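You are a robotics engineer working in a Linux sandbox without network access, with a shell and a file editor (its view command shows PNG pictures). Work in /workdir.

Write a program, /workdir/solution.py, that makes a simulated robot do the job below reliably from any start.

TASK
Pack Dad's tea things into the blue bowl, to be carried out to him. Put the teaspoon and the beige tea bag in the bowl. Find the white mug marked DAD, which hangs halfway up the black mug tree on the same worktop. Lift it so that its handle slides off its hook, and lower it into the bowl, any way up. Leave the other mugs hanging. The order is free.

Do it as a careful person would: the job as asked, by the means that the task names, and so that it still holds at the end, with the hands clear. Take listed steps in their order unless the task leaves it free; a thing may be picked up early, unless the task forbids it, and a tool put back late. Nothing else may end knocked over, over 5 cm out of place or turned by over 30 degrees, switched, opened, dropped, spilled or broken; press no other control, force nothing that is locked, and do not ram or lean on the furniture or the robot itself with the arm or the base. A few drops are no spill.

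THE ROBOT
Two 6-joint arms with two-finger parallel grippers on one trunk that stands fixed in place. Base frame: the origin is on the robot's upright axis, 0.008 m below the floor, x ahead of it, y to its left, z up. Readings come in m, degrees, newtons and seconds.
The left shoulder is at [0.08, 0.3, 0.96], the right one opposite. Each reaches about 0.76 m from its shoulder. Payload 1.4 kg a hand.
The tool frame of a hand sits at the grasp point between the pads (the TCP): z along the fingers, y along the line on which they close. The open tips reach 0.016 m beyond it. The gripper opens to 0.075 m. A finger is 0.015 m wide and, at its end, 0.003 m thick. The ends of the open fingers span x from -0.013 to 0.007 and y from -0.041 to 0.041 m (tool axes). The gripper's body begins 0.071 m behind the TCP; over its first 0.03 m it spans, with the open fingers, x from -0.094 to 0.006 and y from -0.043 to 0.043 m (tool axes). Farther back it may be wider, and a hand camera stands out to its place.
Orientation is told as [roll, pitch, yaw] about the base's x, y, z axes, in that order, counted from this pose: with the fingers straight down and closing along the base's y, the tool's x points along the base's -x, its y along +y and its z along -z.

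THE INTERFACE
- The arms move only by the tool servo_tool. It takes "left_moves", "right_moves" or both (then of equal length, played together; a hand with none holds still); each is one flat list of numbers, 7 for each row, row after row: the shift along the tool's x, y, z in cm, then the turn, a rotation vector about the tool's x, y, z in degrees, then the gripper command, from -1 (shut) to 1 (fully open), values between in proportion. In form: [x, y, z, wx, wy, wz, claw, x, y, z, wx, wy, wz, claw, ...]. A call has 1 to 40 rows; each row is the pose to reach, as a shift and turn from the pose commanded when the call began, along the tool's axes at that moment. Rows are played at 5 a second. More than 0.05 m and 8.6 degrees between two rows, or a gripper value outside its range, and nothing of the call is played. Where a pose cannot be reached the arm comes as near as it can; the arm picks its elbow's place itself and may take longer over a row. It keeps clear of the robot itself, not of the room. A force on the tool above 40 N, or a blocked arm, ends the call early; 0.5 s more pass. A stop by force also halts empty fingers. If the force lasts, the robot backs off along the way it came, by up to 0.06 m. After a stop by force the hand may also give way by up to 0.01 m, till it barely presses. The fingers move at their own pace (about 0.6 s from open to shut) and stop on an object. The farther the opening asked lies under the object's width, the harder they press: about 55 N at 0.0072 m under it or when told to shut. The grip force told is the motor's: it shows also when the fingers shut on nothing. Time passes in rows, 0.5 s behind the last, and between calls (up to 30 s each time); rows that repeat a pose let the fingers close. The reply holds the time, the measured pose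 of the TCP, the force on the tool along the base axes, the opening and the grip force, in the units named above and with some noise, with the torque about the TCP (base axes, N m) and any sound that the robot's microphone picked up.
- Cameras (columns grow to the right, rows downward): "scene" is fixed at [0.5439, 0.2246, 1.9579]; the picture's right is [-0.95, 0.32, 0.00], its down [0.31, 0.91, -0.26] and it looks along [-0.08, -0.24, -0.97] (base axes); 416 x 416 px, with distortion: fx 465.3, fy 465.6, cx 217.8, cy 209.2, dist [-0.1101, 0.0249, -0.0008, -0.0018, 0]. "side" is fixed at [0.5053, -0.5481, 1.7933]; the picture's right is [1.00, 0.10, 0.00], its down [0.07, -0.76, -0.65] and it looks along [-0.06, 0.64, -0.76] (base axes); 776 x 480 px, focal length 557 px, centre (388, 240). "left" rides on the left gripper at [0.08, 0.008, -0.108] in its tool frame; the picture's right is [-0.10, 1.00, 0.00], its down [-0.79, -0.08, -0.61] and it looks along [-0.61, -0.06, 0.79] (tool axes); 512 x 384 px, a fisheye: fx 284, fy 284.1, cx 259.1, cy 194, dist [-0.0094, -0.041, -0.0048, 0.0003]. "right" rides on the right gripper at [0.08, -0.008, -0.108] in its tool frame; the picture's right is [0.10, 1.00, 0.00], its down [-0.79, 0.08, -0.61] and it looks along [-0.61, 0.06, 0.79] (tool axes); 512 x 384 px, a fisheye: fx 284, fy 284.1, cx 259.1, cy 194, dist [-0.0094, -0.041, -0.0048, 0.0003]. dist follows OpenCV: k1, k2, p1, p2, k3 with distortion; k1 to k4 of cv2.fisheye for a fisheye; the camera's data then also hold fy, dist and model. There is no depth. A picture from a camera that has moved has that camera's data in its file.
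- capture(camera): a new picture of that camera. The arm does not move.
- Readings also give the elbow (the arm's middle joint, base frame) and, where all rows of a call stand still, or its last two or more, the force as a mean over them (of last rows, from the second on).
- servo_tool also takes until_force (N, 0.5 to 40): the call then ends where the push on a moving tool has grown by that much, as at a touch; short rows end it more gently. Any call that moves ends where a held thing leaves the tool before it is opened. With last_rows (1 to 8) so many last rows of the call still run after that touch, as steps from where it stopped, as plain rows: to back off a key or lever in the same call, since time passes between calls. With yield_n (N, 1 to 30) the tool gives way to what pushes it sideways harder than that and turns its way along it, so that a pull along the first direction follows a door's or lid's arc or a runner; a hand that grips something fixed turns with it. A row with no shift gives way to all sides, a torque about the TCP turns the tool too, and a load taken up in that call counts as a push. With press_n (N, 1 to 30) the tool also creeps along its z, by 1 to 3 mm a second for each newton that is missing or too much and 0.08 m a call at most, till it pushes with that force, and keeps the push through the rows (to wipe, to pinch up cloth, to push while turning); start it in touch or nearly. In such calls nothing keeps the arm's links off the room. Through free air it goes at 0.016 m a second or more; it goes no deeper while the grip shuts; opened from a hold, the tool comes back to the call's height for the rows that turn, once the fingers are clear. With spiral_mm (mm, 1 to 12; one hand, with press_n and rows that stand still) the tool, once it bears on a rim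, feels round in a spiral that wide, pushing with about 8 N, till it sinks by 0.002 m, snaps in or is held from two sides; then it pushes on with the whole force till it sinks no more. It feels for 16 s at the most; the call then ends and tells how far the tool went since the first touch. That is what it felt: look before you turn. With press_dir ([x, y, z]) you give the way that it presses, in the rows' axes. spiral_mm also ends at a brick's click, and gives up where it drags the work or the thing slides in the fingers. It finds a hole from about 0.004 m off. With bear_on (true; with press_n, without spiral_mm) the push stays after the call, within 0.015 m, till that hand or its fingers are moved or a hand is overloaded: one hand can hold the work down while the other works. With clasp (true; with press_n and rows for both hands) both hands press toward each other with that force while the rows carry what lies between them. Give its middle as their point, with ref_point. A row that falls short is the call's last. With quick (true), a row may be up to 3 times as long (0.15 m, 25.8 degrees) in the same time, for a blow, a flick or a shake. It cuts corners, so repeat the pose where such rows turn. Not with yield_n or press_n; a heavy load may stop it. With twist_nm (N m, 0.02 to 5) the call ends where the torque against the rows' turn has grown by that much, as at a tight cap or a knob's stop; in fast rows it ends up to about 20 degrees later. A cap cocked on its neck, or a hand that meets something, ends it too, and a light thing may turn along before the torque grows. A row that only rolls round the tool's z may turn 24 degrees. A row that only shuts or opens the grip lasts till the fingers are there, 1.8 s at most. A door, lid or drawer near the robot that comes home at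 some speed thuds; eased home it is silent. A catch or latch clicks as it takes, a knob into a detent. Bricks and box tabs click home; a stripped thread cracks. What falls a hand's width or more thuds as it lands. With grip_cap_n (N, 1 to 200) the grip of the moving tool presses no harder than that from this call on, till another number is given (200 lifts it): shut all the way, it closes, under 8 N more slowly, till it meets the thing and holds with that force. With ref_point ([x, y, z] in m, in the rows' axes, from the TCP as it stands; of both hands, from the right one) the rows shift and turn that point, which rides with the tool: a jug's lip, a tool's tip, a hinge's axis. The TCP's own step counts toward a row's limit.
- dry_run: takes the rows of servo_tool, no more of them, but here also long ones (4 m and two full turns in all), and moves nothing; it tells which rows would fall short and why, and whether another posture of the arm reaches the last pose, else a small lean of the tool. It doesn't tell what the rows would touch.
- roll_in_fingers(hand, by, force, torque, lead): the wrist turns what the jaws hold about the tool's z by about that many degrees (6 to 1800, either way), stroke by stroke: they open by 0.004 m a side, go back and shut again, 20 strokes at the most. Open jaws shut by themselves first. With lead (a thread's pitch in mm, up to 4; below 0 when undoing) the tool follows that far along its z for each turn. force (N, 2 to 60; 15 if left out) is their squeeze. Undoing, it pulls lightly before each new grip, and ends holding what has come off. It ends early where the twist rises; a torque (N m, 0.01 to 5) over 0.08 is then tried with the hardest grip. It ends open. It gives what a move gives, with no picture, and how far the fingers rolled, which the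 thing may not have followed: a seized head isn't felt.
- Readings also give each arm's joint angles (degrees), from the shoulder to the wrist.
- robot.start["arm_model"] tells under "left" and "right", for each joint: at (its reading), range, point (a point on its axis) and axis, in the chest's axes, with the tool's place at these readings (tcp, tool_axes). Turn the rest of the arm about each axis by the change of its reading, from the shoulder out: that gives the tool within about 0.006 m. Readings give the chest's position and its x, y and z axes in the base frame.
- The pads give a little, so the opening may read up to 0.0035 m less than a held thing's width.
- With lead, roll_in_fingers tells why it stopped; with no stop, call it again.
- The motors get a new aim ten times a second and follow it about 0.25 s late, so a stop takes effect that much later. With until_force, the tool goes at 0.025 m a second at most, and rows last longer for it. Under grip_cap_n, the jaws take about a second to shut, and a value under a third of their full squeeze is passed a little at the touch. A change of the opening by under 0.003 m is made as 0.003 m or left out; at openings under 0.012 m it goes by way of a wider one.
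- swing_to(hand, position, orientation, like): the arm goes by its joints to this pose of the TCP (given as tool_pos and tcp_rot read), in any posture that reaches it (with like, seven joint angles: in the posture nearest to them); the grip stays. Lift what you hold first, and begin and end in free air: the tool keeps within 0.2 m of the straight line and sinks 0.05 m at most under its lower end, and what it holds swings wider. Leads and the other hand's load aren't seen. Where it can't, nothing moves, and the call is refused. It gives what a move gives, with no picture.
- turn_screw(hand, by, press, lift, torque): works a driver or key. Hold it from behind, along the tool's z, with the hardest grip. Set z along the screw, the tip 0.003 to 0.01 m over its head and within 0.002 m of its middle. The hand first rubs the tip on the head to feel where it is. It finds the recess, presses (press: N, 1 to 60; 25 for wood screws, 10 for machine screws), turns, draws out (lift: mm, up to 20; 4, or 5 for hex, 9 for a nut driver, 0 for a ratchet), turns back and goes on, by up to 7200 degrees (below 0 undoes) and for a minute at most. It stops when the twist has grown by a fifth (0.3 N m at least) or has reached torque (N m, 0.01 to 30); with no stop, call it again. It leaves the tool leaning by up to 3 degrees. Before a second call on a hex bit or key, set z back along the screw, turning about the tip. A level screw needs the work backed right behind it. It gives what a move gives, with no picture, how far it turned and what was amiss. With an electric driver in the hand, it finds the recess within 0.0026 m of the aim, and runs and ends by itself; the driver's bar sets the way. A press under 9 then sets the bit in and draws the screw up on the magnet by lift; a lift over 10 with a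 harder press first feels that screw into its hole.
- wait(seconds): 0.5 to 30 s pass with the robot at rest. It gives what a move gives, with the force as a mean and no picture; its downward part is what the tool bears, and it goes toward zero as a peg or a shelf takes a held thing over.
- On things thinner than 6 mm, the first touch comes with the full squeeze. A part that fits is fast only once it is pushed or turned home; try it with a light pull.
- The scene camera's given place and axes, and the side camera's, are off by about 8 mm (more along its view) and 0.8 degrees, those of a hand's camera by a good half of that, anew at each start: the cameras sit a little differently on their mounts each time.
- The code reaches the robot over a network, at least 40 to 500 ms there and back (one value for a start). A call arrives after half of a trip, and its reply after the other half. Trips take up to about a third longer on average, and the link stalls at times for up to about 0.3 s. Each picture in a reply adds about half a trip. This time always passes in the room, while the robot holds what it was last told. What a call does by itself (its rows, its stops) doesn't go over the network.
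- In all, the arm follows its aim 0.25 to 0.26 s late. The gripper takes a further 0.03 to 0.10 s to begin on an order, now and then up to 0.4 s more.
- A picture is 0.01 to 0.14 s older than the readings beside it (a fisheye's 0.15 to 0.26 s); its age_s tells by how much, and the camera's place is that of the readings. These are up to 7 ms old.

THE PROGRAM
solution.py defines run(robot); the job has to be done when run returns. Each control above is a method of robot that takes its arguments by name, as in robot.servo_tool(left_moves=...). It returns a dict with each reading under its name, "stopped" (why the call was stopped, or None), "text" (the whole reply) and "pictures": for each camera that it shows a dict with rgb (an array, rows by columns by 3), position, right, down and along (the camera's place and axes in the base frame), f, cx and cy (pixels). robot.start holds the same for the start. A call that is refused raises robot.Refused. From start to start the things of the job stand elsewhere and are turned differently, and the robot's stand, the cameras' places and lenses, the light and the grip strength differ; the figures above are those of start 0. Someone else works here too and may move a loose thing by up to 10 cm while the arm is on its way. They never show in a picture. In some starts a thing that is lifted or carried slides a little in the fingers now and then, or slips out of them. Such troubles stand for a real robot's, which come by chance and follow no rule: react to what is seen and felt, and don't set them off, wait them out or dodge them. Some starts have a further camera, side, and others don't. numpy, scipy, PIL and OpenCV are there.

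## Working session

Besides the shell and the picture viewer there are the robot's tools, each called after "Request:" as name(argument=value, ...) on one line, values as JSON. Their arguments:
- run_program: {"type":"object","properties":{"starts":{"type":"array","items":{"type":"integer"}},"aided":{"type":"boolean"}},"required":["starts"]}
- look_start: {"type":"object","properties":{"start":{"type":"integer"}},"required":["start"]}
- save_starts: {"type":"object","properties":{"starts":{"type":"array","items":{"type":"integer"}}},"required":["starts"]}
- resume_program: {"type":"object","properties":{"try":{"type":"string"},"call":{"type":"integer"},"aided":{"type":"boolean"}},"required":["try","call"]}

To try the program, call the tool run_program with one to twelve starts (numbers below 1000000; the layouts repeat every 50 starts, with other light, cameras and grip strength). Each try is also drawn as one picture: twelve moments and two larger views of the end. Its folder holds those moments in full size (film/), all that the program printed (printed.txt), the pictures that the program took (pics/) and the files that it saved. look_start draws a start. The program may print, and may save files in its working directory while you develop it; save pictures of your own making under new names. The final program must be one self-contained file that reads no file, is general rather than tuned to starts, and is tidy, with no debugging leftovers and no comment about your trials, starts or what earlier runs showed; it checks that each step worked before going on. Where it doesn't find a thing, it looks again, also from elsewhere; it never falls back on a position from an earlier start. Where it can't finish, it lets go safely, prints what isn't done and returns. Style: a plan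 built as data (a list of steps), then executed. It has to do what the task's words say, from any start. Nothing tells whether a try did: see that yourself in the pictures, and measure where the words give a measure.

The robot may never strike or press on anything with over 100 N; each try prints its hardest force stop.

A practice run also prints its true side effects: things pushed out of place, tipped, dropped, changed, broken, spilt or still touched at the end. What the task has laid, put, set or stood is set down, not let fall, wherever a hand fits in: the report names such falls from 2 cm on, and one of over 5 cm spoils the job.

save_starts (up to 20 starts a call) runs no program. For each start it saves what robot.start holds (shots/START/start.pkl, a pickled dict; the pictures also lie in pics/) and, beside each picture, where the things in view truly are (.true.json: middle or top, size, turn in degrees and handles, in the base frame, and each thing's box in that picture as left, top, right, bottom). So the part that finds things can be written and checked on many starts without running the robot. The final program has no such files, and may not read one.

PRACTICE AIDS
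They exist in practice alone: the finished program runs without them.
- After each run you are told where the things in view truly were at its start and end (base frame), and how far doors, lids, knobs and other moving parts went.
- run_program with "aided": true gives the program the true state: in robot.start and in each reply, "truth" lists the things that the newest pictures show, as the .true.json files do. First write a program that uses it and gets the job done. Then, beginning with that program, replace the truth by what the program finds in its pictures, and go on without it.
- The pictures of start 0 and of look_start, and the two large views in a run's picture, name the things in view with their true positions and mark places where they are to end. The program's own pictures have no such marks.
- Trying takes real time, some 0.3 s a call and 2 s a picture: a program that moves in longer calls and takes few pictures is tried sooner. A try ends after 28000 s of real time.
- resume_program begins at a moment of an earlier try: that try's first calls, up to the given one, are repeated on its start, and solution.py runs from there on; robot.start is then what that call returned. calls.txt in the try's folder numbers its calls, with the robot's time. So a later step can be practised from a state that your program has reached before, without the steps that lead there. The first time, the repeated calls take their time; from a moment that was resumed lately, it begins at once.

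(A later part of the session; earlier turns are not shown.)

```bash
cd /workdir && cat src/f_planning.py
```

```text
# ---------------------------------------------------------------------------------- planning

# The jaws' opening before and width after shutting; the thing's pose in the tool's axes; and the
# tool's poses: where it shuts, where it comes from, and by which way it leaves.
Grip = namedtuple("Grip", "opening width hold at hover way_out")

# Ways to pinch a flat thing: spots along it and across the jaws, turns, and the skew and lean that cost 1.
Pinch = namedtuple("Pinch", "opening width cost spots offsets turns skew lean")
PINCHES = {"tea bag": [Pinch(FULL_OPENING, 0.046, 0, [0], (-0.012, 0, 0.012), (0, 90, 180, 270), 6, 2)],
           "teaspoon": [Pinch(0.046, 0.025, 0, [0.044], [0], (0, 180), 18, 4),
                        Pinch(0.026, 0.007, 0.7, (-0.05, -0.02, 0.008), [0], (0, 180), 18, 2)]}

SKIN = {
    "tea bag": BAG,
    "teaspoon": np.vstack([SPOON_HEAD[::3], [(0.044, 0, 0), (0.055, 0, 0.002)],
                           np.linspace((-0.064, 0, 0), (0.024, 0, 0), 23)]),
    "mug": np.vstack([lathe([(MUG_RADIUS, 0)], 24), lathe([(0.0393, 0.046), (0.038, 0.09)], 12),
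                      MUG_HANDLE + X * HANDLE_RADIUS])}
MIDDLE = {"tea bag": 0.003 * Z, "teaspoon": 0.003 * Z, "mug": MUG_MIDDLE}
SLACK = 0.018       # by how much the jaws open to let go
FINGERTIP = np.array([0.001, 0, 0.014])
HOOK_LIFT, OVER_RIM = 0.108, 0.065
BOWL_INSIDE = np.array([(0, 0.009), (0.032, 0.009), (0.045, 0.013), (0.053, 0.018), (0.062, 0.031),
                        (0.067, 0.046), (0.071, BOWL_HEIGHT)])


def short_of(wanted, value, scale):
    return (np.maximum(wanted - value, 0) / scale) ** 2


def reach_cost(side, tools):
    room = joint_room(joints_for(side, tools))
    return np.where(room > 0, short_of(12, room, 10), np.inf)


def clearance(world, side, q, carried, skip=()):
    centres, radii = arm_balls(side, q, carried)
    return (world.distance(centres, (side, *skip)) - radii).min(-1)


def crowding(world, side, tools, opening, skip=()):
    """The cost of tool poses for how near they come to anything; the fingers may touch what is in skip."""
    fingers = world.distance(place(tools, finger_balls(opening)[:, :3]), (side, *skip)).min(-1)
    rest = clearance(world, side, joints_for(side, tools), HAND_BALLS, world.borne_by(side))
    cost = short_of(0.012, fingers, 0.007) + short_of(0.02, rest, 0.01)
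    return np.where((fingers > 0.001) & (rest > 0.003), cost, np.inf)


def cheapest(costs, further_cost, count=1, batch=60, limit=3000):
    """The indices and totals of the cheapest entries, once further_cost(indices) is added."""
    order = np.argsort(costs)[:min(limit, np.isfinite(costs).sum())]
    totals = np.full(len(costs), np.inf)
    for first in range(0, len(order), batch):
        if (totals < costs[order[first]]).sum() >= count:
            break
        chosen = order[first:first + batch]
        totals[chosen] = costs[chosen] + further_cost(chosen)
    best = np.argsort(totals)[:min(count, np.isfinite(totals).sum())]
    return best, totals[best]


def pinches(world, name, pinch):
    """Grips from above on a flat thing, the fingertips on the worktop, and their costs."""
    spot, offset, turn, skew, lean, tilt = combinations(pinch.spots, pinch.offsets, pinch.turns, np.linspace(-2.5, 2.5, 7),
                                                        np.linspace(-3, 3, 7), np.arange(-50, 51, 5.0))
    pose = world.pose(name)
    flat = shift(origin(pose)) @ about(Z, heading(pose))
    site = along(X, spot) @ about(Z, turn) @ along(X, offset)
    stance = about(X, lean * pinch.lean) @ about(Y, -tilt) @ FINGERS_DOWN @ shift(-FINGERTIP)
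    stance = along(Z, -place(stance, finger_balls(pinch.opening)[:, :3])[..., 2].min(-1)) @ stance
    tools = flat @ site @ about(Z, skew * pinch.skew) @ stance
    hover = shift(0.025 * (Z - tools[:, :3, 2])) @ tools
    costs = pinch.cost + short_of(0, spot, 0.035) + (offset / 0.015) ** 2 + 0.5 * skew**2 + lean**2 + (tilt / 45) ** 2
    return Grip(pinch.opening, pinch.width, inv(site @ stance), tools, hover, hover[:, None]), costs


def handle_grips(world):
    """Grips on the handle of the hanging mug, with the way up and off the hook, and their costs."""
    dip, skew = combinations(np.arange(-10, 41, 5.0), (-10, 0, 10))
    pose = world.pose("mug")
    stance = shift((0.0715, 0, 0.042)) @ about(Z, 180 + skew) @ about(Y, dip - 90) @ FINGERS_DOWN @ shift((0.008, 0, 0.008))
    tools = pose @ stance
    outward = unit(pose[:3, 0] * (1, 1, 0))
    way = [0.008 * outward + 0.025 * Z, 0.012 * outward + HOOK_LIFT * Z, 0.09 * outward + HOOK_LIFT * Z]
    return (Grip(0.04, 0.012, inv(stance), tools, tools @ along(Z, -0.06), shift(way) @ tools[:, None]),
            (skew / 6) ** 2 + (dip / 50) ** 2)


def placings(name):
    """Poses for a thing in the bowl, before they are brought down onto it."""
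    turns = np.arange(0, 360, 15)
    if name == "tea bag":
        turn, pitch, roll, x, y = combinations(turns, np.arange(-30, 31, 10), np.arange(-30, 31, 10), 0, 0)
    elif name == "teaspoon":
        turn, pitch, roll, x, y = combinations(turns, (12, 19, 26, 33), np.arange(-45, 46, 15),
                                               (-0.04, -0.03, -0.02), (-0.015, 0, 0.015))
    else:
        turn, pitch, roll, x, y = combinations(turns, np.arange(-60, 1, 7.5), (-20, -10, 0, 10, 20),
                                               np.arange(-0.024, 0.007, 0.006), np.arange(-0.016, 0.017, 0.008))
    return about(Z, turn) @ shift(np.c_[x, y, 0 * x]) @ about(Y, pitch) @ about(X, roll) @ shift(-MIDDLE[name])


def depth_in_bowl(points, spoon):
    """How far each point, in the bowl's axes, lies under its inner surface or under a spoon in it."""
    depth = np.interp(length(points[..., :2]), *BOWL_INSIDE.T) - points[..., 2]
    if spoon is not None:
        x, y, z = np.moveaxis(place(inv(spoon), points), -1, 0)
        over = (np.abs(x - z * spoon[2, 0] / spoon[2, 2]) < 0.065) & (np.abs(y) < 0.01)
        depth = np.maximum(depth, np.where(over, (0.003 - z) / spoon[2, 2], -1))
    return depth


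def choose_placing(world, side, name, hold, width):
    """The tool pose that leaves a thing, held at the pose hold, lowest in the bowl, and its cost."""
    bowl = shift(origin(world.pose("bowl")))
    spoon = inv(bowl) @ world.pose("teaspoon") if world.bearer.get("teaspoon") == "bowl" else None
    poses = placings(name)
    poses = poses[np.isfinite(reach_cost(side, bowl @ along(Z, 0.05) @ poses @ inv(hold)))]
    fingers = place(inv(hold), finger_balls(width + SLACK)[:, :3])
    rest = depth_in_bowl(place(poses, SKIN[name]), spoon).max(-1)
    raised = np.maximum(rest, depth_in_bowl(place(poses, fingers), spoon).max(-1) + 0.002)
    poses = along(Z, raised) @ poses
    off_centre, height = radial(place(poses, MIDDLE[name][None])[:, 0]).T
    tools = bowl @ poses @ inv(hold)
    above = along(Z, OVER_RIM) @ tools
    costs = (height + raised - rest) / 0.007 + short_of(off_centre, 0.038, 0.006)
    costs += reach_cost(side, tools) + reach_cost(side, above)
    if name == "teaspoon":      # it is least in the mug's way with its head low and its handle toward the robot
        costs += place(poses, SPOON_SPINE)[:, 1, 2] / 0.005 + 1.5 * poses[:, :2, 0] @ -unit(bowl[:2, 3])

    def further(i):
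        return sum(crowding(world, side, t[i], width + SLACK, ("bowl", "tea bag", name)) for t in (tools, above))

    best, totals = cheapest(costs, further, limit=900)
    return (tools[best[0]], totals[0]) if len(best) else (None, np.inf)


def choose_grip(world, name, failed):
    """The hand and grip that are the safest to take and to set down in the bowl; failed holds count against."""
    kinds = [handle_grips(world)] if name == "mug" else [pinches(world, name, pinch) for pinch in PINCHES[name]]
    best, lowest = None, np.inf
    for (grips, costs), side in product(kinds, SIDES):
        def further(i):
            return sum(crowding(world, side, t[i], grips.opening, (name, "worktop")) for t in (grips.at, grips.hover))

        costs = costs + reach_cost(side, grips.at) + reach_cost(side, grips.hover) + reach_cost(side, grips.way_out).max(1)
        for hold in failed:
            distance, angle = apart(inv(grips.hold), inv(hold))
            costs += (distance < 0.02) * (0.4 + short_of(20, angle, 25))
        tried = []
        for i, cost in zip(*cheapest(costs, further, count=120)):
            if len(tried) < 8 and all(apart(tool, grips.at[i])[1] > 12 for tool in tried):
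                tried.append(grips.at[i])
                cost += choose_placing(world, side, name, grips.hold[i], grips.width)[1] / 2
                if cost < lowest:
                    best, lowest = (side, Grip(*grips[:2], *(poses[i] for poses in grips[2:]))), cost
    if best is None:
        raise Setback(f"found no safe grip on the {name}")
    return best


def choose_retreat(world, side, distance):
    """A tool pose up and back from the present one."""
    tool = world.tool(side)
    upward, part = combinations(np.linspace(0, 1, 5), (1, 0.7, 0.4))
    ways = distance * part[:, None] * unit(np.outer(upward, Z) - np.outer(1 - upward, tool[:3, 2]))
    tools = shift(np.multiply.outer((0.25, 0.5, 1), ways)) @ tool
    room = clearance(world, side, joints_for(side, tools), np.vstack([HAND_BALLS, finger_balls(world.width[side])]), SKIN)
    costs = short_of(0.012, room, 0.006).sum(0) + reach_cost(side, tools[-1]) + 4 * (upward - 0.5) ** 2 - 4 * part
    return tools[-1, costs.argmin()] if np.isfinite(costs.min()) else tool


def choose_viewpoint(world, side, target, facing, avoid, margin):
    """A tool pose from which the hand's camera sees the target, if it can from the way it is facing."""
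    bearing = np.degrees(np.arctan2(*(target - SHOULDER * (1, SIDES[side], 1))[1::-1]))
    swing, tilt, roll, away = combinations(np.arange(-60, 61, 15), np.arange(20, 101, 10), (-45, 0, 45),
                                           (0.2, 0.25, 0.3, 0.37, 0.45, 0.55))
    spot = origin(world.mount[side]) + np.outer(away, unit(np.array([-0.33, 0, 0.94])))
    tools = shift(target) @ about(Z, bearing + swing) @ about(Y, -tilt) @ FINGERS_DOWN @ about(Z, roll) @ shift(-spot)
    eyes = origin(tools @ world.mount[side])
    costs = (reach_cost(side, tools) + (away / 0.25) ** 2 + (roll / 60) ** 2 + (swing / 70) ** 2
             + 5 * (1 - unit(eyes - target) @ facing))
    for eye in avoid:
        costs += short_of(0.15, length(eyes - eye), 0.05)

    def further(i):
        carried = np.vstack([HAND_BALLS, finger_balls(FULL_OPENING)])
        room = clearance(world, side, joints_for(side, tools[i]), carried)
        sight = world.distance(np.linspace(target, eyes[i], 30)[4:], (side, "worktop")).min(0)
        return np.where(room > margin, short_of(0.015, sight, 0.008), np.inf)

    best, totals = cheapest(costs, further)
    return (tools[best[0]], totals[0]) if len(best) else (None, np.inf)


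def choose_route(world, side, goal, carried):
    """Joint angles along a smooth, clear way to the goal; a load is kept over the worktop."""
    start, end = world.joints(side), joints_for(side, goal)
    if joint_room(end) < -4:
        raise Setback("the pose is out of reach")
    load = world.borne_by(side)
    ends = clearance(world, side, np.array([start, end]), carried, load)

    def route(bends, count):
        s = np.linspace(0, 1, count)[:, None]
        return start + s * (end - start) + np.sin(np.pi * s * (1, 2, 3)) @ bends

    def judge(q):
        tcp = origin(links(side, q)[-1])
        gone = np.c_[np.zeros(len(q)), np.cumsum(length(np.diff(tcp, axis=1)) + length(np.diff(q, axis=1)) / 1500, 1)]
        wanted = np.minimum(0.035, np.minimum(ends[0] + 0.3 * gone, ends[1] + 0.3 * (gone[:, -1:] - gone)))
        room = clearance(world, side, q, carried, load)
        cost = short_of(wanted, room, 0.006) + short_of(min(0, joint_room(start)), joint_room(q), 2)
        rise = [tcp[:, [k], 2] + 1.2 * length((tcp - tcp[:, [k]])[..., :2]) for k in (0, -1)]
        cost += short_of(np.minimum(np.minimum(*rise), world.height() + 0.11), tcp[..., 2], 0.025)
        if load:
            spot = place(inv(world.pose("room")), tcp)
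            cost += short_of(0.04, np.minimum(spot[..., 0], -spot[..., 1]), 0.04)
        return 4 * gone[:, -1] + cost.mean(1), room.min(1)

    rng = np.random.default_rng()
    bends = np.zeros((3, 6))
    size = np.clip(length(end - start) / 4, 4, 25)
    for scale in size * np.geomspace(1, 0.1, 14):
        trials = bends + scale * rng.normal(size=(40, 3, 6)) * [[1], [0.4], [0.2]] * np.linspace(0, 1, 40)[:, None, None]
        bends = trials[np.argmin(judge(route(trials, 20))[0])]
    q = route(bends, 100)
    if judge(q[None])[1][0] < min(0.008, ends.min() - 0.003):
        raise Setback("found no clear way for the arm")
    return q
```

```bash
cd /workdir && cat src/a_geometry.py src/b_shapes.py src/c_kinematics.py
```

```text
"""Pack the tea bag, the teaspoon and the mug marked DAD into the blue bowl.

Things are found by fitting their outlines to the pictures. One Kalman filter holds their poses
together with the height of the worktop and the errors of the arms' joints and of the cameras.
Grips, placings and paths are chosen by reach and by clearance in that model of the room.

Poses are 4 x 4 matrices in the base frame, lengths are in metres and angles in degrees.
"""
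from collections import namedtuple
from itertools import product

import cv2
import numpy as np
from scipy.spatial.transform import Rotation

X, Y, Z = np.eye(3)
inv = np.linalg.inv


class Setback(Exception):
    """A step did not work out; it may be tried again."""


# ---------------------------------------------------------------------------------- geometry

def length(v):
    return np.sqrt(np.einsum("...i,...i", v, v))


def unit(v):
    return v / (length(v)[..., None] + 1e-12)


def shift(p):
    p = np.asarray(p, float)
    pose = np.tile(np.eye(4), p.shape[:-1] + (1, 1))
    pose[..., :3, 3] = p
    return pose


def along(axis, distance):
    return shift(np.multiply.outer(distance, axis))


def twist(m):
    """The pose for a shift m[:3] and a rotation vector m[3:]."""
    pose = shift(m[..., :3])
    turn = Rotation.from_rotvec(m[..., 3:].reshape(-1, 3), degrees=True)
    pose[..., :3, :3] = turn.as_matrix().reshape(m.shape[:-1] + (3, 3))
    return pose


def untwist(pose):
    turn = Rotation.from_matrix(pose[..., :3, :3].reshape(-1, 3, 3)).as_rotvec(degrees=True)
    return np.concatenate([pose[..., :3, 3], turn.reshape(pose.shape[:-2] + (3,))], -1)


def about(axis, angle):
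    return twist(np.multiply.outer(angle, np.r_[0, 0, 0, axis]))


def place(pose, points):
    """Points (n, 3) carried by a pose, or by each of many poses."""
    return points @ np.swapaxes(pose[..., :3, :3], -1, -2) + pose[..., None, :3, 3]


def origin(pose):
    return pose[..., :3, 3]


def between(start, end, count):
    """Poses on the straight way from one pose to another."""
    return start @ twist(np.linspace(0, 1, count)[:, None] * untwist(inv(start) @ end))


def apart(a, b):
    """The distance and the angle between poses."""
    m = untwist(inv(a) @ b)
    return length(m[..., :3]), length(m[..., 3:])


def combinations(*values):
    return [v.ravel() for v in np.meshgrid(*values, indexing="ij")]


def spread(metres, degrees):
    """The covariance of a pose, from the deviations along and about its axes."""
    return np.diag(np.r_[np.broadcast_to(metres, 3), np.broadcast_to(degrees, 3)] ** 2.0)


def lathe(profile, count=40):
    a = np.linspace(0, 2 * np.pi, count, endpoint=False)
    return np.vstack([np.c_[r * np.cos(a), r * np.sin(a), np.full(count, z)] for r, z in profile])


def block(xs, ys, zs):
    return np.transpose(combinations(xs, ys, zs)).astype(float)


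def to_box(points, low, high):
    d = np.maximum(low - points, points - high)
    return length(np.maximum(d, 0)) + np.minimum(d.max(-1), 0)


def to_path(points, path):
    nearest = np.inf
    for a, b in zip(path[:-1], path[1:]):
        t = np.clip((points - a) @ (b - a) / ((b - a) @ (b - a)), 0, 1)
        nearest = np.minimum(nearest, length(points - a - t[..., None] * (b - a)))
    return nearest


def radial(points):
    return np.stack([length(points[..., :2]), points[..., 2]], -1)


def to_cylinder(points, radius, low, high):
    return to_box(radial(points), (-radius, low), (radius, high))


def heading(pose):
    return np.degrees(np.arctan2(pose[1, 0], pose[0, 0]))


# ------------------------------------------------------------------------------------ shapes
# An outline is an array (n, 3, 3): for each sample its point, its tangent and the mix of red,
# green and blue that is greater on the inner side of the edge than on the outer. A smaller mix
# asks for a stronger edge.

LIGHTER, DARKER = np.full(3, 1 / 3), np.full(3, -1 / 3)
REDDER, BLUER, LESS_BLUE, GREYER = np.array([(1.0, 0, 0), (-0.5, 0, 1.0), (0, 0, -1.0), (-0.8, 0.3, 1.0)])

# The bowl stands on its origin.
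BOWL_OUTSIDE = lathe([(0.042, 0.003), (0.057, 0.015), (0.066, 0.03), (0.071, 0.045), (0.0755, 0.06)])
BOWL_RIM = lathe([(0.072, 0.06)])
BOWL_WALL = np.array([(0, 0.006), (0.034, 0.006), (0.046, 0.0105), (0.055, 0.0165),
                      (0.064, 0.0305), (0.069, 0.0455), (0.0735, 0.0585)])
BOWL_RADIUS, BOWL_HEIGHT = 0.072, 0.061

# The tea bag and the spoon lie on their origins; the spoon's head is at +x.
BAG_HALF = 0.027
BAG = np.vstack([block((-a, a), (-b, b), (0.001, 0.0065))
                 for a, b in ((BAG_HALF, BAG_HALF - 0.002), (BAG_HALF - 0.002, BAG_HALF))])
SPOON_HEAD = lathe([(1, 0)], 24) * (0.0209, 0.013, 0) + (0.0442, 0, 0.0065)
SPOON_HANDLE = np.vstack([block([-0.065], (-0.0057, 0.0057), [0.001]), block([0.03], (-0.0033, 0.0033), [0.001])])
SPOON_SPINE = np.array([(-0.062, 0, 0), (0.044, 0, 0), (0.063, 0, 0.004)])

# A mug's origin is the middle of its mouth; its bottom is at +z and its handle at +x.
MUG_RADIUS, MUG_HEIGHT, HANDLE_RADIUS = 0.0405, 0.092, 0.005
MUG_BODY = lathe([(MUG_RADIUS, 0), (0.038, 0.088), (0.0368, 0.0908), (0.034, MUG_HEIGHT)])
MUG_HANDLE = np.array([(0.039, 0, 0.017), (0.058, 0, 0.016), (0.0675, 0, 0.021), (0.0715, 0, 0.028),
                       (0.0715, 0, 0.053), (0.0685, 0, 0.0615), (0.06, 0, 0.0685), (0.039, 0, 0.073)])
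MUG_MIDDLE = np.array([0, 0, MUG_HEIGHT / 2])

# The mug tree: where a mug hangs on each of its hooks.
HOOKS = [about(Z, bearing) @ shift((0.06, 0, height)) for bearing, height in
         ((165, 0.145), (30, 0.145), (110, 0.03), (230, 0.03), (290, 0.23))]
HALFWAY_HOOKS = (0, 1)

# The furniture, from the worktop's front left corner: x leads inward, y to the left.
WORKTOP = (0, -1.5, -0.038), (0.65, 0, 0)
FURNITURE = [((0.02, -1.5, -0.9), (0.65, 0, -0.038)),          # cabinet
             ((0.175, -0.82, 0), (0.65, -0.295, 0.285)),       # microwave
             ((0.13, -0.76, 0.03), (0.18, -0.61, 0.26)),       # its handle and dial
             ((0.24, -1.5, 0.47), (0.65, 0.05, 1.3))]          # wall cupboard

# A finger's edge as the hand camera sees it, in tool axes with y counted from the pad.
FINGER_EDGE = np.array([(0.0067, 0.0202, -0.045), (0.0067, 0.0162, -0.035), (0.0067, 0.0095, -0.02),
                        (0.0067, 0.0045, 0), (0.0067, 0.002, 0.016), (0.002, 0, 0.016),
                        (-0.0068, 0, 0.012), (-0.0174, 0, 0), (-0.033, 0, -0.024)])
FULL_OPENING = 0.075


def trace(path, eye, colour):
    """An outline along a path, sampled evenly as seen from the eye."""
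    steps = length(np.diff(path, axis=0)) / length((path[1:] + path[:-1]) / 2 - eye)
    run = np.r_[0, np.cumsum(steps)]
    at = np.arange(0.5, np.clip(run[-1] / 0.012, 16, 110) // 1)
    at *= run[-1] / len(at)
    i = np.searchsorted(run, at) - 1
    edge = path[i + 1] - path[i]
    points = path[i] + edge * ((at - run[i]) / steps[i])[:, None]
    return np.stack([points, unit(edge), np.broadcast_to(colour, points.shape)], 1)


def rim_of(corners, eye):
    """The closed path that bounds a convex body as seen from the eye."""
    rays = corners - eye
    ahead = unit(unit(rays).mean(0))
    right = unit(np.cross(ahead, (0.3, 0.5, 0.81)))
    flat = np.c_[rays @ right, rays @ np.cross(ahead, right)] / np.maximum(rays @ ahead, 1e-3)[:, None]
    order = cv2.convexHull(1000 * flat.astype(np.float32), returnPoints=False)[:, 0]
    return corners[np.r_[order, order[0]]]


def silhouette(corners, eye, colour=LIGHTER):
    return trace(rim_of(corners, eye), eye, colour)


def moved(pose, outline):
    return np.stack([place(pose, outline[:, 0]), outline[:, 1] @ pose[:3, :3].T, outline[:, 2]], 1)


def unhidden(outline, eye, distance):
    """The part of an outline that the thing itself does not hide."""
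    probes = outline[:, :1] + unit(eye - outline[:, :1]) * np.r_[0.004:0.22:0.008][:, None]
    return outline[distance(probes).min(1) > -0.0015]


def bowl_outline(eye):
    return np.vstack([silhouette(BOWL_RIM, eye, REDDER), silhouette(BOWL_OUTSIDE, eye, BLUER)[::2]])


def bag_outline(eye):
    return silhouette(BAG, eye)


def spoon_outline(eye):
    head, handle = silhouette(SPOON_HEAD, eye, GREYER), silhouette(SPOON_HANDLE, eye, GREYER)
    return np.vstack([head[head[:, 0, 0] > 0.026], handle[handle[:, 0, 0] < 0.02]])


def mug_outline(eye):
    parts = [silhouette(MUG_BODY, eye)]
    for sign in (1, -1):
        side = trace(MUG_HANDLE[::sign], eye, LIGHTER)
        side[:, 0] += HANDLE_RADIUS * unit(np.cross(side[:, 1], side[:, 0] - eye))
        parts.append(side)
    return unhidden(np.vstack(parts), eye, mug_distance)


def tree_outline(eye, hooks):
    mugs = np.vstack([moved(hook, mug_outline(place(inv(hook), eye)[0])) for hook in hooks])
    return unhidden(mugs, eye, lambda points: tree_distance(points, hooks))


def room_outline(eye):
    """The worktop's front and left edges; from beyond an edge its lower side bounds the wood."""
    front = np.linspace((0, -0.7, 0), (0, -0.01, 0), 24) + Z * WORKTOP[0][2] * (eye[0] < 0)
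    left = np.linspace((0.01, 0, 0), (0.35, 0, 0), 12) + Z * WORKTOP[0][2] * (eye[1] > 0)
    return np.vstack([trace(front, eye, DARKER / 3), trace(left, eye, DARKER / 3)])


def fingers_outline(eye):
    edge = FINGER_EDGE + Y * FULL_OPENING / 2
    return np.vstack([trace(edge[::-1], eye, DARKER), trace(edge * (1, -1, 1), eye, DARKER)])


def bowl_distance(points):
    return to_path(radial(points), BOWL_WALL) - 0.003


def bag_distance(points):
    return to_box(points, BAG.min(0), BAG.max(0))


def spoon_distance(points):
    return to_path(points, SPOON_SPINE) - 0.003


def mug_distance(points):
    body = to_cylinder(points, MUG_RADIUS, 0, MUG_HEIGHT) + 0.0025 * np.clip(points[..., 2] / MUG_HEIGHT, 0, 1)
    near = body < 0.08
    body[near] = np.minimum(body[near], to_path(points[near], MUG_HANDLE) - HANDLE_RADIUS)
    return body


def tree_distance(points, hooks):
    nearest = to_cylinder(points, 0.14, 0, 0.42)
    near = nearest < 0.06
    close = points[near]
    parts = [to_cylinder(close, 0.075, 0, 0.008), to_cylinder(close, 0.006, 0, 0.42),
             to_cylinder(close, 0.025, 0.37, 0.42)]
    nearest[near] = np.min(parts + [mug_distance(place(inv(hook), close)) for hook in hooks], 0)
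    return nearest


def room_distance(points):
    return np.min([to_box(points, *box) for box in FURNITURE], 0)


def worktop_distance(points):
    return to_box(points, *WORKTOP)


# -------------------------------------------------------------------------------- kinematics

SIDES = {"left": 1, "right": -1}
SHOULDER = np.array([0.06, 0.3, 0.96])
SHOULDER_OFFSET, UPPER_ARM, FOREARM, WRIST = 0.02, 0.264, 0.2523, 0.0739
WRIST_TO_TCP = np.array([0.044, 0, 0.1663])
JOINT_LOW = np.array([-140, -80, 12, -70, -82, -112])
JOINT_HIGH = np.array([140, 110, 155, 98, 82, 112])
FINGERS_DOWN = about(Y, 180)


def links(side, q):
    """The frames of shoulder, elbow, wrist pitch, wrist yaw and tool at the joint angles q."""
    q = np.moveaxis(q, -1, 0)
    shoulder = shift(SHOULDER * (1, SIDES[side], 1)) @ about(Z, q[0]) @ along(X, SHOULDER_OFFSET) @ about(Y, q[1])
    elbow = shoulder @ along(Z, UPPER_ARM) @ about(Y, q[2])
    pitch = elbow @ along(Z, FOREARM) @ about(Y, q[3])
    yaw = pitch @ along(Z, WRIST) @ about(X, q[4])
    return shoulder, elbow, pitch, yaw, yaw @ about(Z, q[5]) @ shift(WRIST_TO_TCP)


def joints_for(side, tool):
    """The joint angles for a tool pose; beyond reach the elbow comes out straight."""
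    wrist = origin(tool @ shift(-WRIST_TO_TCP)) - SHOULDER * (1, SIDES[side], 1)
    bearing = np.arctan2(wrist[..., 1], wrist[..., 0])
    r = about(Z, -np.degrees(bearing)) @ tool
    pitch = (np.arctan2(r[..., 0, 2], r[..., 2, 2]) + 1) % (2 * np.pi) - 1
    out = length(wrist[..., :2]) - SHOULDER_OFFSET - WRIST * np.sin(pitch)
    up = wrist[..., 2] - WRIST * np.cos(pitch)
    bend = np.arccos(np.clip((out**2 + up**2 - UPPER_ARM**2 - FOREARM**2) / (2 * UPPER_ARM * FOREARM), -1, 1))
    lift = np.arctan2(out, up) - np.arctan2(FOREARM * np.sin(bend), UPPER_ARM + FOREARM * np.cos(bend))
    yaw, roll = -np.arcsin(np.clip(r[..., 1, 2], -1, 1)), np.arctan2(r[..., 1, 0], r[..., 1, 1])
    return np.degrees(np.stack([bearing, lift, bend, pitch - lift - bend, yaw, roll], -1))


def joint_room(q):
    """How many degrees the joint nearest to a limit has left."""
    return np.minimum(q - JOINT_LOW, JOINT_HIGH - q).min(-1)


def read_tool(reply, side):
    pose = shift(reply[f"{side}_tool_pos"])
    pose[:3, :3] = Rotation.from_euler("xyz", reply[f"{side}_tcp_rot"], degrees=True).as_matrix()
    return pose @ FINGERS_DOWN


def balls(points, radius):
    return np.c_[points, np.broadcast_to(radius, len(points))]


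def finger_balls(opening):
    one = np.vstack([FINGER_EDGE, [(-0.0068, 0.002, 0.012), (-0.012, 0.006, 0), (-0.02, 0.012, -0.024),
                                   (0.0067, 0.023, -0.05), (0.0067, 0.023, -0.07), (-0.05, 0, -0.04),
                                   (-0.03, 0.02, -0.05)]]) + Y * opening / 2
    return balls(np.vstack([one, one * (1, -1, 1)]), 0)


HAND_BALLS = np.vstack([
    balls(block(np.linspace(-0.084, -0.004, 4), np.linspace(-0.035, 0.035, 4), (-0.073, -0.092)), 0.012),
    balls(block([-0.044], [0], (-0.12, -0.15, -0.18)), 0.034),
    balls(np.linspace((0, 0, -0.118), (0.06, 0, -0.118), 4), 0.012),
    balls([(0.083, 0, -0.113)], 0.022)])


def arm_balls(side, q, carried):
    """Balls (x, y, z, radius) that cover the arm, followed by those that ride on the tool."""
    shoulder, elbow, pitch, yaw, tool = links(side, q)
    parts = [(shoulder, balls(np.outer((0.09, 0.18, UPPER_ARM), Z), 0.055)),
             (elbow, balls(np.outer(np.linspace(0.05, FOREARM, 5), Z), 0.05)),
             (yaw, balls([(0, 0, -0.03), (0, 0, 0), (-0.045, 0, 0)], 0.038)),
             (tool, carried)]
    centres = np.concatenate([place(pose, part[:, :3]) for pose, part in parts], -2)
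    return centres, np.concatenate([part[:, 3] for _, part in parts])
```

```bash
cd /workdir && cat src/d_vision.py src/e_world.py
```

```text
# ------------------------------------------------------------------------------------ vision

Match = namedtuple("Match", "pose information support share")


def sample(image, pixels):
    flat = pixels.reshape(len(pixels), -1, 2).astype(np.float32)
    values = cv2.remap(image, flat, None, cv2.INTER_LINEAR, borderMode=cv2.BORDER_REPLICATE)
    return values.reshape(pixels.shape[:-1] + image.shape[2:])


def edge_field(image, colour, blur):
    """For each pixel the way towards more of a colour mix, about 1 long on a clear edge."""
    smooth = cv2.GaussianBlur(np.sqrt(image) @ colour.astype(np.float32), (0, 0), blur)
    slope = np.dstack([cv2.Sobel(smooth, -1, 1, 0), cv2.Sobel(smooth, -1, 0, 1)]) * blur / 8
    return slope / np.sqrt(length(slope)[..., None] ** 2 + 0.05**2)


def sketch(outline):
    """A few samples of an outline, all of one colour mix."""
    outline = outline[(outline[:, 2] == outline[0, 2]).all(1)]
    return outline[::1 + len(outline) // 90]


class View:
    """A picture with its lens. Points are given in the camera's axes."""

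    def __init__(self, camera, picture):
        self.camera = camera
        image = cv2.GaussianBlur(picture["rgb"].astype(np.float32), (0, 0), 0.7)
        self.image = image / np.maximum(np.percentile(image, 92, axis=(0, 1)), 20).astype(np.float32)
        self.told = shift(picture["position"])
        axes = np.transpose([picture["right"], picture["down"], picture["along"]])
        self.told[:3, :3] = Rotation.from_matrix(axes).as_matrix()
        self.focal = np.array([picture["f"], picture.get("fy", picture["f"])])
        self.centre = np.array([picture["cx"], picture["cy"]])
        self.distortion = picture.get("dist", np.zeros(5))
        self.fisheye = picture.get("model") == "fisheye"
        self.free = np.zeros(image.shape[:2], np.uint8)
        self.free[3:-3, 3:-3] = 1
        if self.fisheye:
            rows, columns = np.indices(self.free.shape)
            self.free[np.hypot(columns - self.centre[0], rows - self.centre[1]) > 268] = 0

    def pixels(self, points):
        x, y, z = np.moveaxis(points, -1, 0)
        k = self.distortion
        if self.fisheye:
            r = np.hypot(x, y) + 1e-12
            angle = np.minimum(np.arctan2(r, z), 1.3)
            gain = angle * np.polyval([*k[::-1], 1], angle**2) / r
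            return np.stack([x * gain, y * gain], -1) * self.focal + self.centre
        x, y = np.clip([x, y] / np.maximum(z, 1e-3), -1.2, 1.2)
        r2 = x * x + y * y
        gain = np.polyval([k[4], k[1], k[0], 1], r2)
        u = x * gain + 2 * k[2] * x * y + k[3] * (r2 + 2 * x * x)
        v = y * gain + 2 * k[3] * x * y + k[2] * (r2 + 2 * y * y)
        return np.stack([u, v], -1) * self.focal + self.centre

    def shows(self, points):
        column, row = np.moveaxis(np.round(self.pixels(points)).astype(int), -1, 0)
        height, width = self.free.shape
        return self.free[np.clip(row, 0, height - 1), np.clip(column, 0, width - 1)] > 0

    def cover_hand(self, tool, opening):
        """Leave out the parts of the picture that the hand itself fills."""
        finger = np.array([(0.007, 0, 0.016), (-0.007, 0, 0.014), (0.007, 0.003, 0.016), (0.007, 0.024, -0.048),
                           (0.007, 0.024, -0.07), (0.007, 0, -0.07), (-0.06, 0, -0.06)]) + Y * opening / 2
        for part in (finger, finger * (1, -1, 1), block((-0.094, 0.008), (-0.047, 0.047), (-0.06, -0.1))):
            edge = silhouette(place(tool, part), np.zeros(3))[:, 0]
            polygon = [np.round(self.pixels(edge)).astype(np.int32)]
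            cv2.fillPoly(self.free, polygon, 0)
            cv2.polylines(self.free, polygon, True, 0, 7)

    def normals(self, pose, outline):
        """The outline's pixels and their outward directions."""
        pixels = self.pixels(place(pose, outline[:, 0]))
        tangent = unit(self.pixels(place(pose, outline[:, 0] + 1e-4 * outline[:, 1])) - pixels)
        return pixels, tangent[..., ::-1] * (1, -1)

    def edges(self, pixels, normals, colours, reach):
        """How far along each normal the best edge lies, and whether there is one."""
        offsets = np.arange(-reach - 1.5, reach + 1.6, 0.5)
        line = pixels[:, None] + offsets[:, None] * normals[:, None]
        beside = normals[:, None, ::-1] * (1, -1)
        profile = sum(sample(self.image, line + k * beside) for k in (-1, 0, 1)) / 3
        profile = np.einsum("nki,ni->nk", profile, colours)
        drop = profile[:, :-2] - profile[:, 2:]
        before, here, after = drop[:, :-2], drop[:, 1:-1], drop[:, 2:]
        offsets = offsets[2:-2]
        peak = (here >= before) & (here > after) & (here > 0.018)
        merit = peak * np.sqrt(np.abs(here)) * np.exp(-(offsets / reach) ** 2)
        best = np.arange(len(pixels)), merit.argmax(1)
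        bend = np.minimum(before - 2 * here + after, -1e-6)
        return offsets[best[1]] + (peak * 0.25 * (before - after) / bend)[best], peak[best]

    def refine(self, outline_at, start, prior, guess=np.zeros(6), reaches=(8, 5, 3, 2)):
        """Pull a pose onto the picture's edges; outline_at(pose) gives the outline and what shows of it."""
        m, stiffness = guess.copy(), inv(prior)
        nudges = np.r_[[1e-4] * 3, [0.05] * 3]
        for reach in reaches:
            pose = start @ twist(m)
            if reach in (reaches[0], reaches[-1]):
                outline, shown = outline_at(pose)
                outline = outline[shown]
                if len(outline) < 10:
                    return Match(pose, np.zeros((6, 6)), 0.0, shown.mean())
            pixels, normals = self.normals(pose, outline)
            gaps, found = self.edges(pixels, normals, outline[:, 2], reach)
            nudged = self.pixels(place(start @ twist(m + np.diag(nudges)), outline[:, 0]))
            slopes = np.einsum("kni,ni->nk", nudged - pixels, normals) / nudges
            step, scale = np.zeros(6), max(0.5, reach / 4)
            for _ in range(5):
                weights = found / (1 + ((gaps - slopes @ step) / scale) ** 2) / (1.5 * scale) ** 2
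                pull = slopes.T * weights
                step = np.linalg.solve(pull @ slopes + stiffness, pull @ gaps - stiffness @ m)
            m += step
        blur = pull.sum(1)      # blur widens or narrows the whole outline, which tells nothing of its pose
        information = pull @ slopes - np.outer(blur, blur) / (weights.sum() + 0.3**-2)
        support = np.mean(found & (np.abs(gaps - slopes @ step) < 1.2))
        return Match(start @ twist(m), information, support, shown.mean())

    def match(self, outline_at, start, prior):
        """Try many poses within the prior, and refine the likeliest."""
        outline, shown = outline_at(start)
        if shown.sum() < 10:
            return Match(start, np.zeros((6, 6)), 0.0, shown.mean())
        outline = sketch(outline[shown])
        draws = np.random.default_rng(0).normal(size=(1500, 6))
        guesses = draws @ np.linalg.cholesky(prior).T
        _, normals = self.normals(start, outline)
        pixels = self.pixels(place(start @ twist(guesses), outline[:, 0]))
        merit = -np.einsum("kni,ni->k", sample(edge_field(self.image, outline[0, 2], 2.0), pixels), normals)
        best = Match(start, np.zeros((6, 6)), 0.0, shown.mean())
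        for guess in [*guesses[np.argsort(-merit)[:3]], np.zeros(6)]:
            match = self.refine(outline_at, start, prior, guess)
            if match.support * match.share > best.support * best.share:
                best = match
            if best.support > 0.85:
                break
        return best


# ------------------------------------------------------------------------ the model of the room

# support: how much of the outline must lie on edges to follow a thing; proof: what it takes to find it anew.
Thing = namedtuple("Thing", "outline distance support proof height")
NOMINAL_WORKTOP = 0.91
JOINT_ERRORS = np.diag(np.array([1.2, 2, 2.5, 2.5, 3, 3.5]) ** 2)
ARM_PLAY = spread(0.0015, 0.3)
FIXED_CAMERA_ERROR = spread((0.008, 0.008, 0.014), 0.8)
ON_WORKTOP = spread((0.02, 0.02, 0.0004), (0.3, 0.3, 12))
SHAPE_ERROR = spread(0.0005, 0.5)


class World:
    """A Kalman filter over the things' poses and the errors of arms and cameras."""

    def __init__(self, start):
        self.hooks = list(HOOKS)
        self.things = {
            "bowl": Thing(bowl_outline, bowl_distance, 0.5, 0.22, BOWL_HEIGHT),
            "tree": Thing(lambda eye: tree_outline(eye, self.hooks), lambda points: tree_distance(points, self.hooks),
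                          0.4, 0.1, 0.18),
            "room": Thing(room_outline, room_distance, 0.5, 0.15, 0),
            "mug": Thing(mug_outline, mug_distance, 0.45, 0.35, MUG_RADIUS),
            "tea bag": Thing(bag_outline, bag_distance, 0.7, 0.5, 0.005),
            "teaspoon": Thing(spoon_outline, spoon_distance, 0.6, 0.58, 0.004)}
        names = [*self.things, "worktop", "scene", "side", *SIDES, *(side + " play" for side in SIDES)]
        self.slot = {name: np.arange(6) + 6 * i for i, name in enumerate(names)}
        self.x, self.cov = np.zeros(6 * len(names)), np.zeros((6 * len(names),) * 2)
        self.bearer = {}        # what each known thing rests on: the worktop, a hand or the bowl
        self.anchor = {}        # its pose there
        self.reading, self.width, self.told_mount, self.mount, self.last_look = {}, {}, {}, {}, {}
        self.note(start)
        self.loosen("worktop", spread((0, 0, 0.012), 0))
        self.loosen("scene", FIXED_CAMERA_ERROR)
        self.loosen("side", FIXED_CAMERA_ERROR)
        for side in SIDES:
            self.loosen(side, JOINT_ERRORS)
            self.loosen(side + " play", ARM_PLAY)
            self.calibrate(side, View(side, start["pictures"][side]))

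    # The state

    def note(self, reply):
        for side in SIDES:
            self.reading[side], self.width[side] = read_tool(reply, side), reply[f"{side}_width"]

    def loosen(self, name, covariance, keep=1.0):
        """Add doubt about a part of the state, after fading what was known by the factor keep."""
        i = self.slot[name]
        self.x[i] *= keep
        self.cov[i] *= keep
        self.cov[:, i] *= keep
        self.cov[np.ix_(i, i)] += covariance

    def put(self, name, pose, covariance, bearer="worktop"):
        self.bearer[name] = bearer
        self.anchor[name] = inv(self.pose(bearer)) @ pose
        self.loosen(name, covariance, keep=0)

    def forget(self, name):
        self.bearer.pop(name, None)
        self.anchor.pop(name, None)

    def borne_by(self, bearer):
        return [name for name in self.bearer if self.bearer[name] == bearer]

    def part(self, name, x=None):
        return (self.x if x is None else x)[..., self.slot[name]]

    def height(self):
        return NOMINAL_WORKTOP + self.part("worktop")[2]

    def pose(self, name, x=None):
        if name in SIDES:
            return self.tool(name, x)
        offset = twist(self.part(name, x))
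        return offset if name == "worktop" else self.pose(self.bearer[name], x) @ self.anchor[name] @ offset

    def joints(self, side, x=None):
        return joints_for(side, self.reading[side]) + self.part(side, x)

    def tool(self, side, x=None):
        """Where the tool truly is."""
        return links(side, self.joints(side, x))[-1] @ twist(self.part(side + " play", x))

    def eye(self, view, x=None):
        if view.camera in SIDES:
            return self.tool(view.camera, x) @ self.mount[view.camera]
        return view.told @ twist(self.part(view.camera, x))

    def linearise(self, measure, x):
        values = measure(np.vstack([x, x + 1e-5 * np.eye(len(x))]))
        return values[0], (values[1:] - values[0]).T / 1e-5

    def update(self, misfit):
        """Take in a measurement; misfit(x) is its error in standard deviations."""
        x = self.x
        for _ in range(3):
            error, slopes = self.linearise(misfit, x)
            gain = self.cov @ slopes.T @ inv(slopes @ self.cov @ slopes.T + np.eye(len(error)))
            x = self.x - gain @ (error + slopes @ (self.x - x))
        cov = self.cov - gain @ slopes @ self.cov
        self.x, self.cov = x, (cov + cov.T) / 2

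    def calibrate(self, side, view):
        """Find how a camera sits on its hand from the outlines of the open fingers."""
        tool = self.reading[side]
        mount = self.told_mount[side] = inv(tool) @ view.told
        outline = moved(inv(mount), fingers_outline(origin(mount)))
        match = view.refine(lambda pose: (outline, np.ones(len(outline), bool)), np.eye(4),
                            spread(0.004, 0.4), reaches=(16, 10, 6, 3, 2))
        self.mount[side] = mount @ inv(match.pose)
        self.last_look[side] = tool
        self.update(lambda x: (origin(self.tool(side, x)) - origin(tool)) / 0.008)

    # Distances

    def distance(self, points, skip=()):
        """From points to the nearest thing, piece of furniture or arm that is not named in skip."""
        nearest = np.full(points.shape[:-1], 1.0)
        for name in self.anchor.keys() - set(skip):
            nearest = np.minimum(nearest, self.things[name].distance(place(inv(self.pose(name)), points)))
        if "room" in self.anchor and "worktop" not in skip:
            nearest = np.minimum(nearest, worktop_distance(place(inv(self.pose("room")), points)))
        for side in SIDES.keys() - set(skip):
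            frames = links(side, self.joints(side))
            spine = np.array([origin(f) for f in (*frames[:4], frames[4] @ shift((-0.03, 0, -0.05)))])
            nearest = np.minimum(nearest, to_path(points, spine) - 0.055)
        return nearest

    def in_sight(self, eye, points, skip):
        """Whether nothing lies between each point and the eye."""
        steps = np.r_[0.003:0.12:0.004, 0.12:0.75:0.015]
        rays = eye - points
        probes = points[:, None] + unit(rays)[:, None] * np.minimum(steps, length(rays)[:, None])[..., None]
        return self.distance(probes, {"worktop", "tea bag", "teaspoon", *skip}).min(1) > -0.001

    # Seeing

    def view(self, camera, picture):
        view = View(camera, picture)
        if camera in SIDES:
            view.cover_hand(inv(self.mount[camera]), self.width[camera])
            tool = self.reading[camera] = view.told @ inv(self.told_mount[camera])
            travel = untwist(inv(self.last_look[camera]) @ tool)
            keep = 0.95 * np.exp(-length(travel[:3]) / 0.15 - length(travel[3:]) / 40)
            self.loosen(camera + " play", (1 - keep**2) * ARM_PLAY, keep)
            self.last_look[camera] = tool
        return view

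    def outliner(self, view, name):
        """A function from a thing's pose before the camera to its outline and what shows of it."""
        thing, eye = self.things[name], self.eye(view)

        def outline_at(pose):
            outline = thing.outline(origin(inv(pose)))
            points = place(eye @ pose, outline[:, 0])
            shown = view.shows(place(pose, outline[:, 0]))
            shown[shown] = self.in_sight(origin(eye), points[shown], (name, view.camera))
            return outline, shown
        return outline_at

    def expect(self, view, name):
        """A thing's pose before the camera, and its covariance."""
        pose = inv(self.eye(view)) @ self.pose(name)
        _, slopes = self.linearise(lambda x: untwist(inv(self.eye(view, x) @ pose) @ self.pose(name, x)), self.x)
        return pose, slopes @ self.cov @ slopes.T + SHAPE_ERROR

    def absorb(self, view, name, match):
        values, vectors = np.linalg.eigh(match.information @ inv(np.eye(6) + SHAPE_ERROR @ match.information))
        root = vectors * np.sqrt(np.maximum(values, 0))
        self.update(lambda x: untwist(inv(self.eye(view, x) @ match.pose) @ self.pose(name, x)) @ root)

    def track(self, view, name):
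        """Look for a thing where it should be: True if seen, False if gone, None if in doubt."""
        pose, doubt = self.expect(view, name)
        nudge = spread((0.004, 0.004, 0), (0, 0, 3 * (name != "room")))
        match = view.match(self.outliner(view, name), pose, 2 * doubt + nudge)
        if match.support < self.things[name].support or match.share < 0.25:
            return False if match.share > 0.5 and match.support < 0.7 * self.things[name].support else None
        jump = untwist(inv(pose) @ match.pose)
        if jump @ match.information @ np.linalg.solve(np.eye(6) + doubt @ match.information, jump) > 30:
            if match.support < 0.65 or match.share < 0.5:
                return None
            self.loosen(name, 9 * nudge)
        self.absorb(view, name, match)
        return True

    def sweep(self, view, name, postures, centre, radius, allowed):
        """The likeliest poses for a thing in one of the postures, from the picture laid flat."""
        cell, margin = 0.002, 0.45 if name == "room" else 0.2
        inner, border = int(radius / cell), int(margin / cell)
        ticks = np.arange(-inner - border, inner + border + 1) * cell
        level = np.r_[centre[:2], self.height() + self.things[name].height]
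        eye = self.eye(view)
        plane = place(inv(eye), level + np.stack([*np.meshgrid(ticks, ticks), np.zeros((len(ticks),) * 2)], -1))
        steep = length(plane) < 4 * (eye[2, 3] - level[2])
        colour = self.things[name].outline(Z)[0, 2]
        field = edge_field(sample(view.image, view.pixels(plane)), colour, 1.2) * (view.shows(plane) & steep)[..., None]
        size = 2 * inner + 1
        coarse = np.linspace(-radius, radius, size // 5)
        spots = np.stack([*np.meshgrid(coarse, coarse), np.zeros((len(coarse),) * 2)], -1)
        peaks = []
        for posture in postures:
            pose = shift((*centre[:2], self.height())) @ posture
            outline = sketch(moved(pose, self.things[name].outline(place(inv(pose), origin(eye))[0])))
            rays = np.stack([outline[:, 0], outline[:, 0] + 1e-3 * outline[:, 1]]) - origin(eye)
            flat = (origin(eye) + rays * ((level[2] - eye[2, 3]) / rays[..., 2:]) - level)[..., :2]
            inward = unit(flat[1] - flat[0])[:, ::-1] * (1, -1)
            merit = np.zeros((size, size), np.float32)
            for (column, row), way in zip(np.round(flat[0] / cell).astype(int) + border, inward.astype(np.float32)):
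                if 0 <= min(row, column) and max(row, column) <= 2 * border:
                    patch = field[row:row + size, column:column + size]
                    merit += patch[..., 0] * way[0] + patch[..., 1] * way[1]
            merit *= cv2.resize(allowed(shift(spots) @ pose).astype(np.uint8), merit.shape,
                                interpolation=cv2.INTER_NEAREST)
            for _ in range(3):
                _, top, _, spot = cv2.minMaxLoc(merit)
                if top > 0.12 * len(outline):
                    peaks.append((top / len(outline), shift((*(np.array(spot) - inner) * cell, 0)) @ pose))
                cv2.circle(merit, spot, 12, 0, -1)
        return [pose for _, pose in sorted(peaks, key=lambda peak: -peak[0])[:6]]

    def search(self, view, name, postures, centre, radius, allowed):
        """Look for a thing all over an area, and take it into the model if it is there."""
        before = self.bearer.copy(), self.anchor.copy(), self.x.copy(), self.cov.copy()
        found = []
        for pose in self.sweep(view, name, postures, centre, radius, allowed):
            self.put(name, pose, ON_WORKTOP / 9)
            match = view.refine(self.outliner(view, name), *self.expect(view, name), reaches=(5, 3, 2))
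            proof = match.support**2 * match.share
            if match.support >= self.things[name].support and proof > self.things[name].proof:
                found.append((proof, pose, match))
        self.bearer, self.anchor, self.x, self.cov = before
        if found:
            _, pose, match = max(found, key=lambda entry: entry[0])
            self.put(name, pose, ON_WORKTOP)
            self.absorb(view, name, match)
        return bool(found)
```

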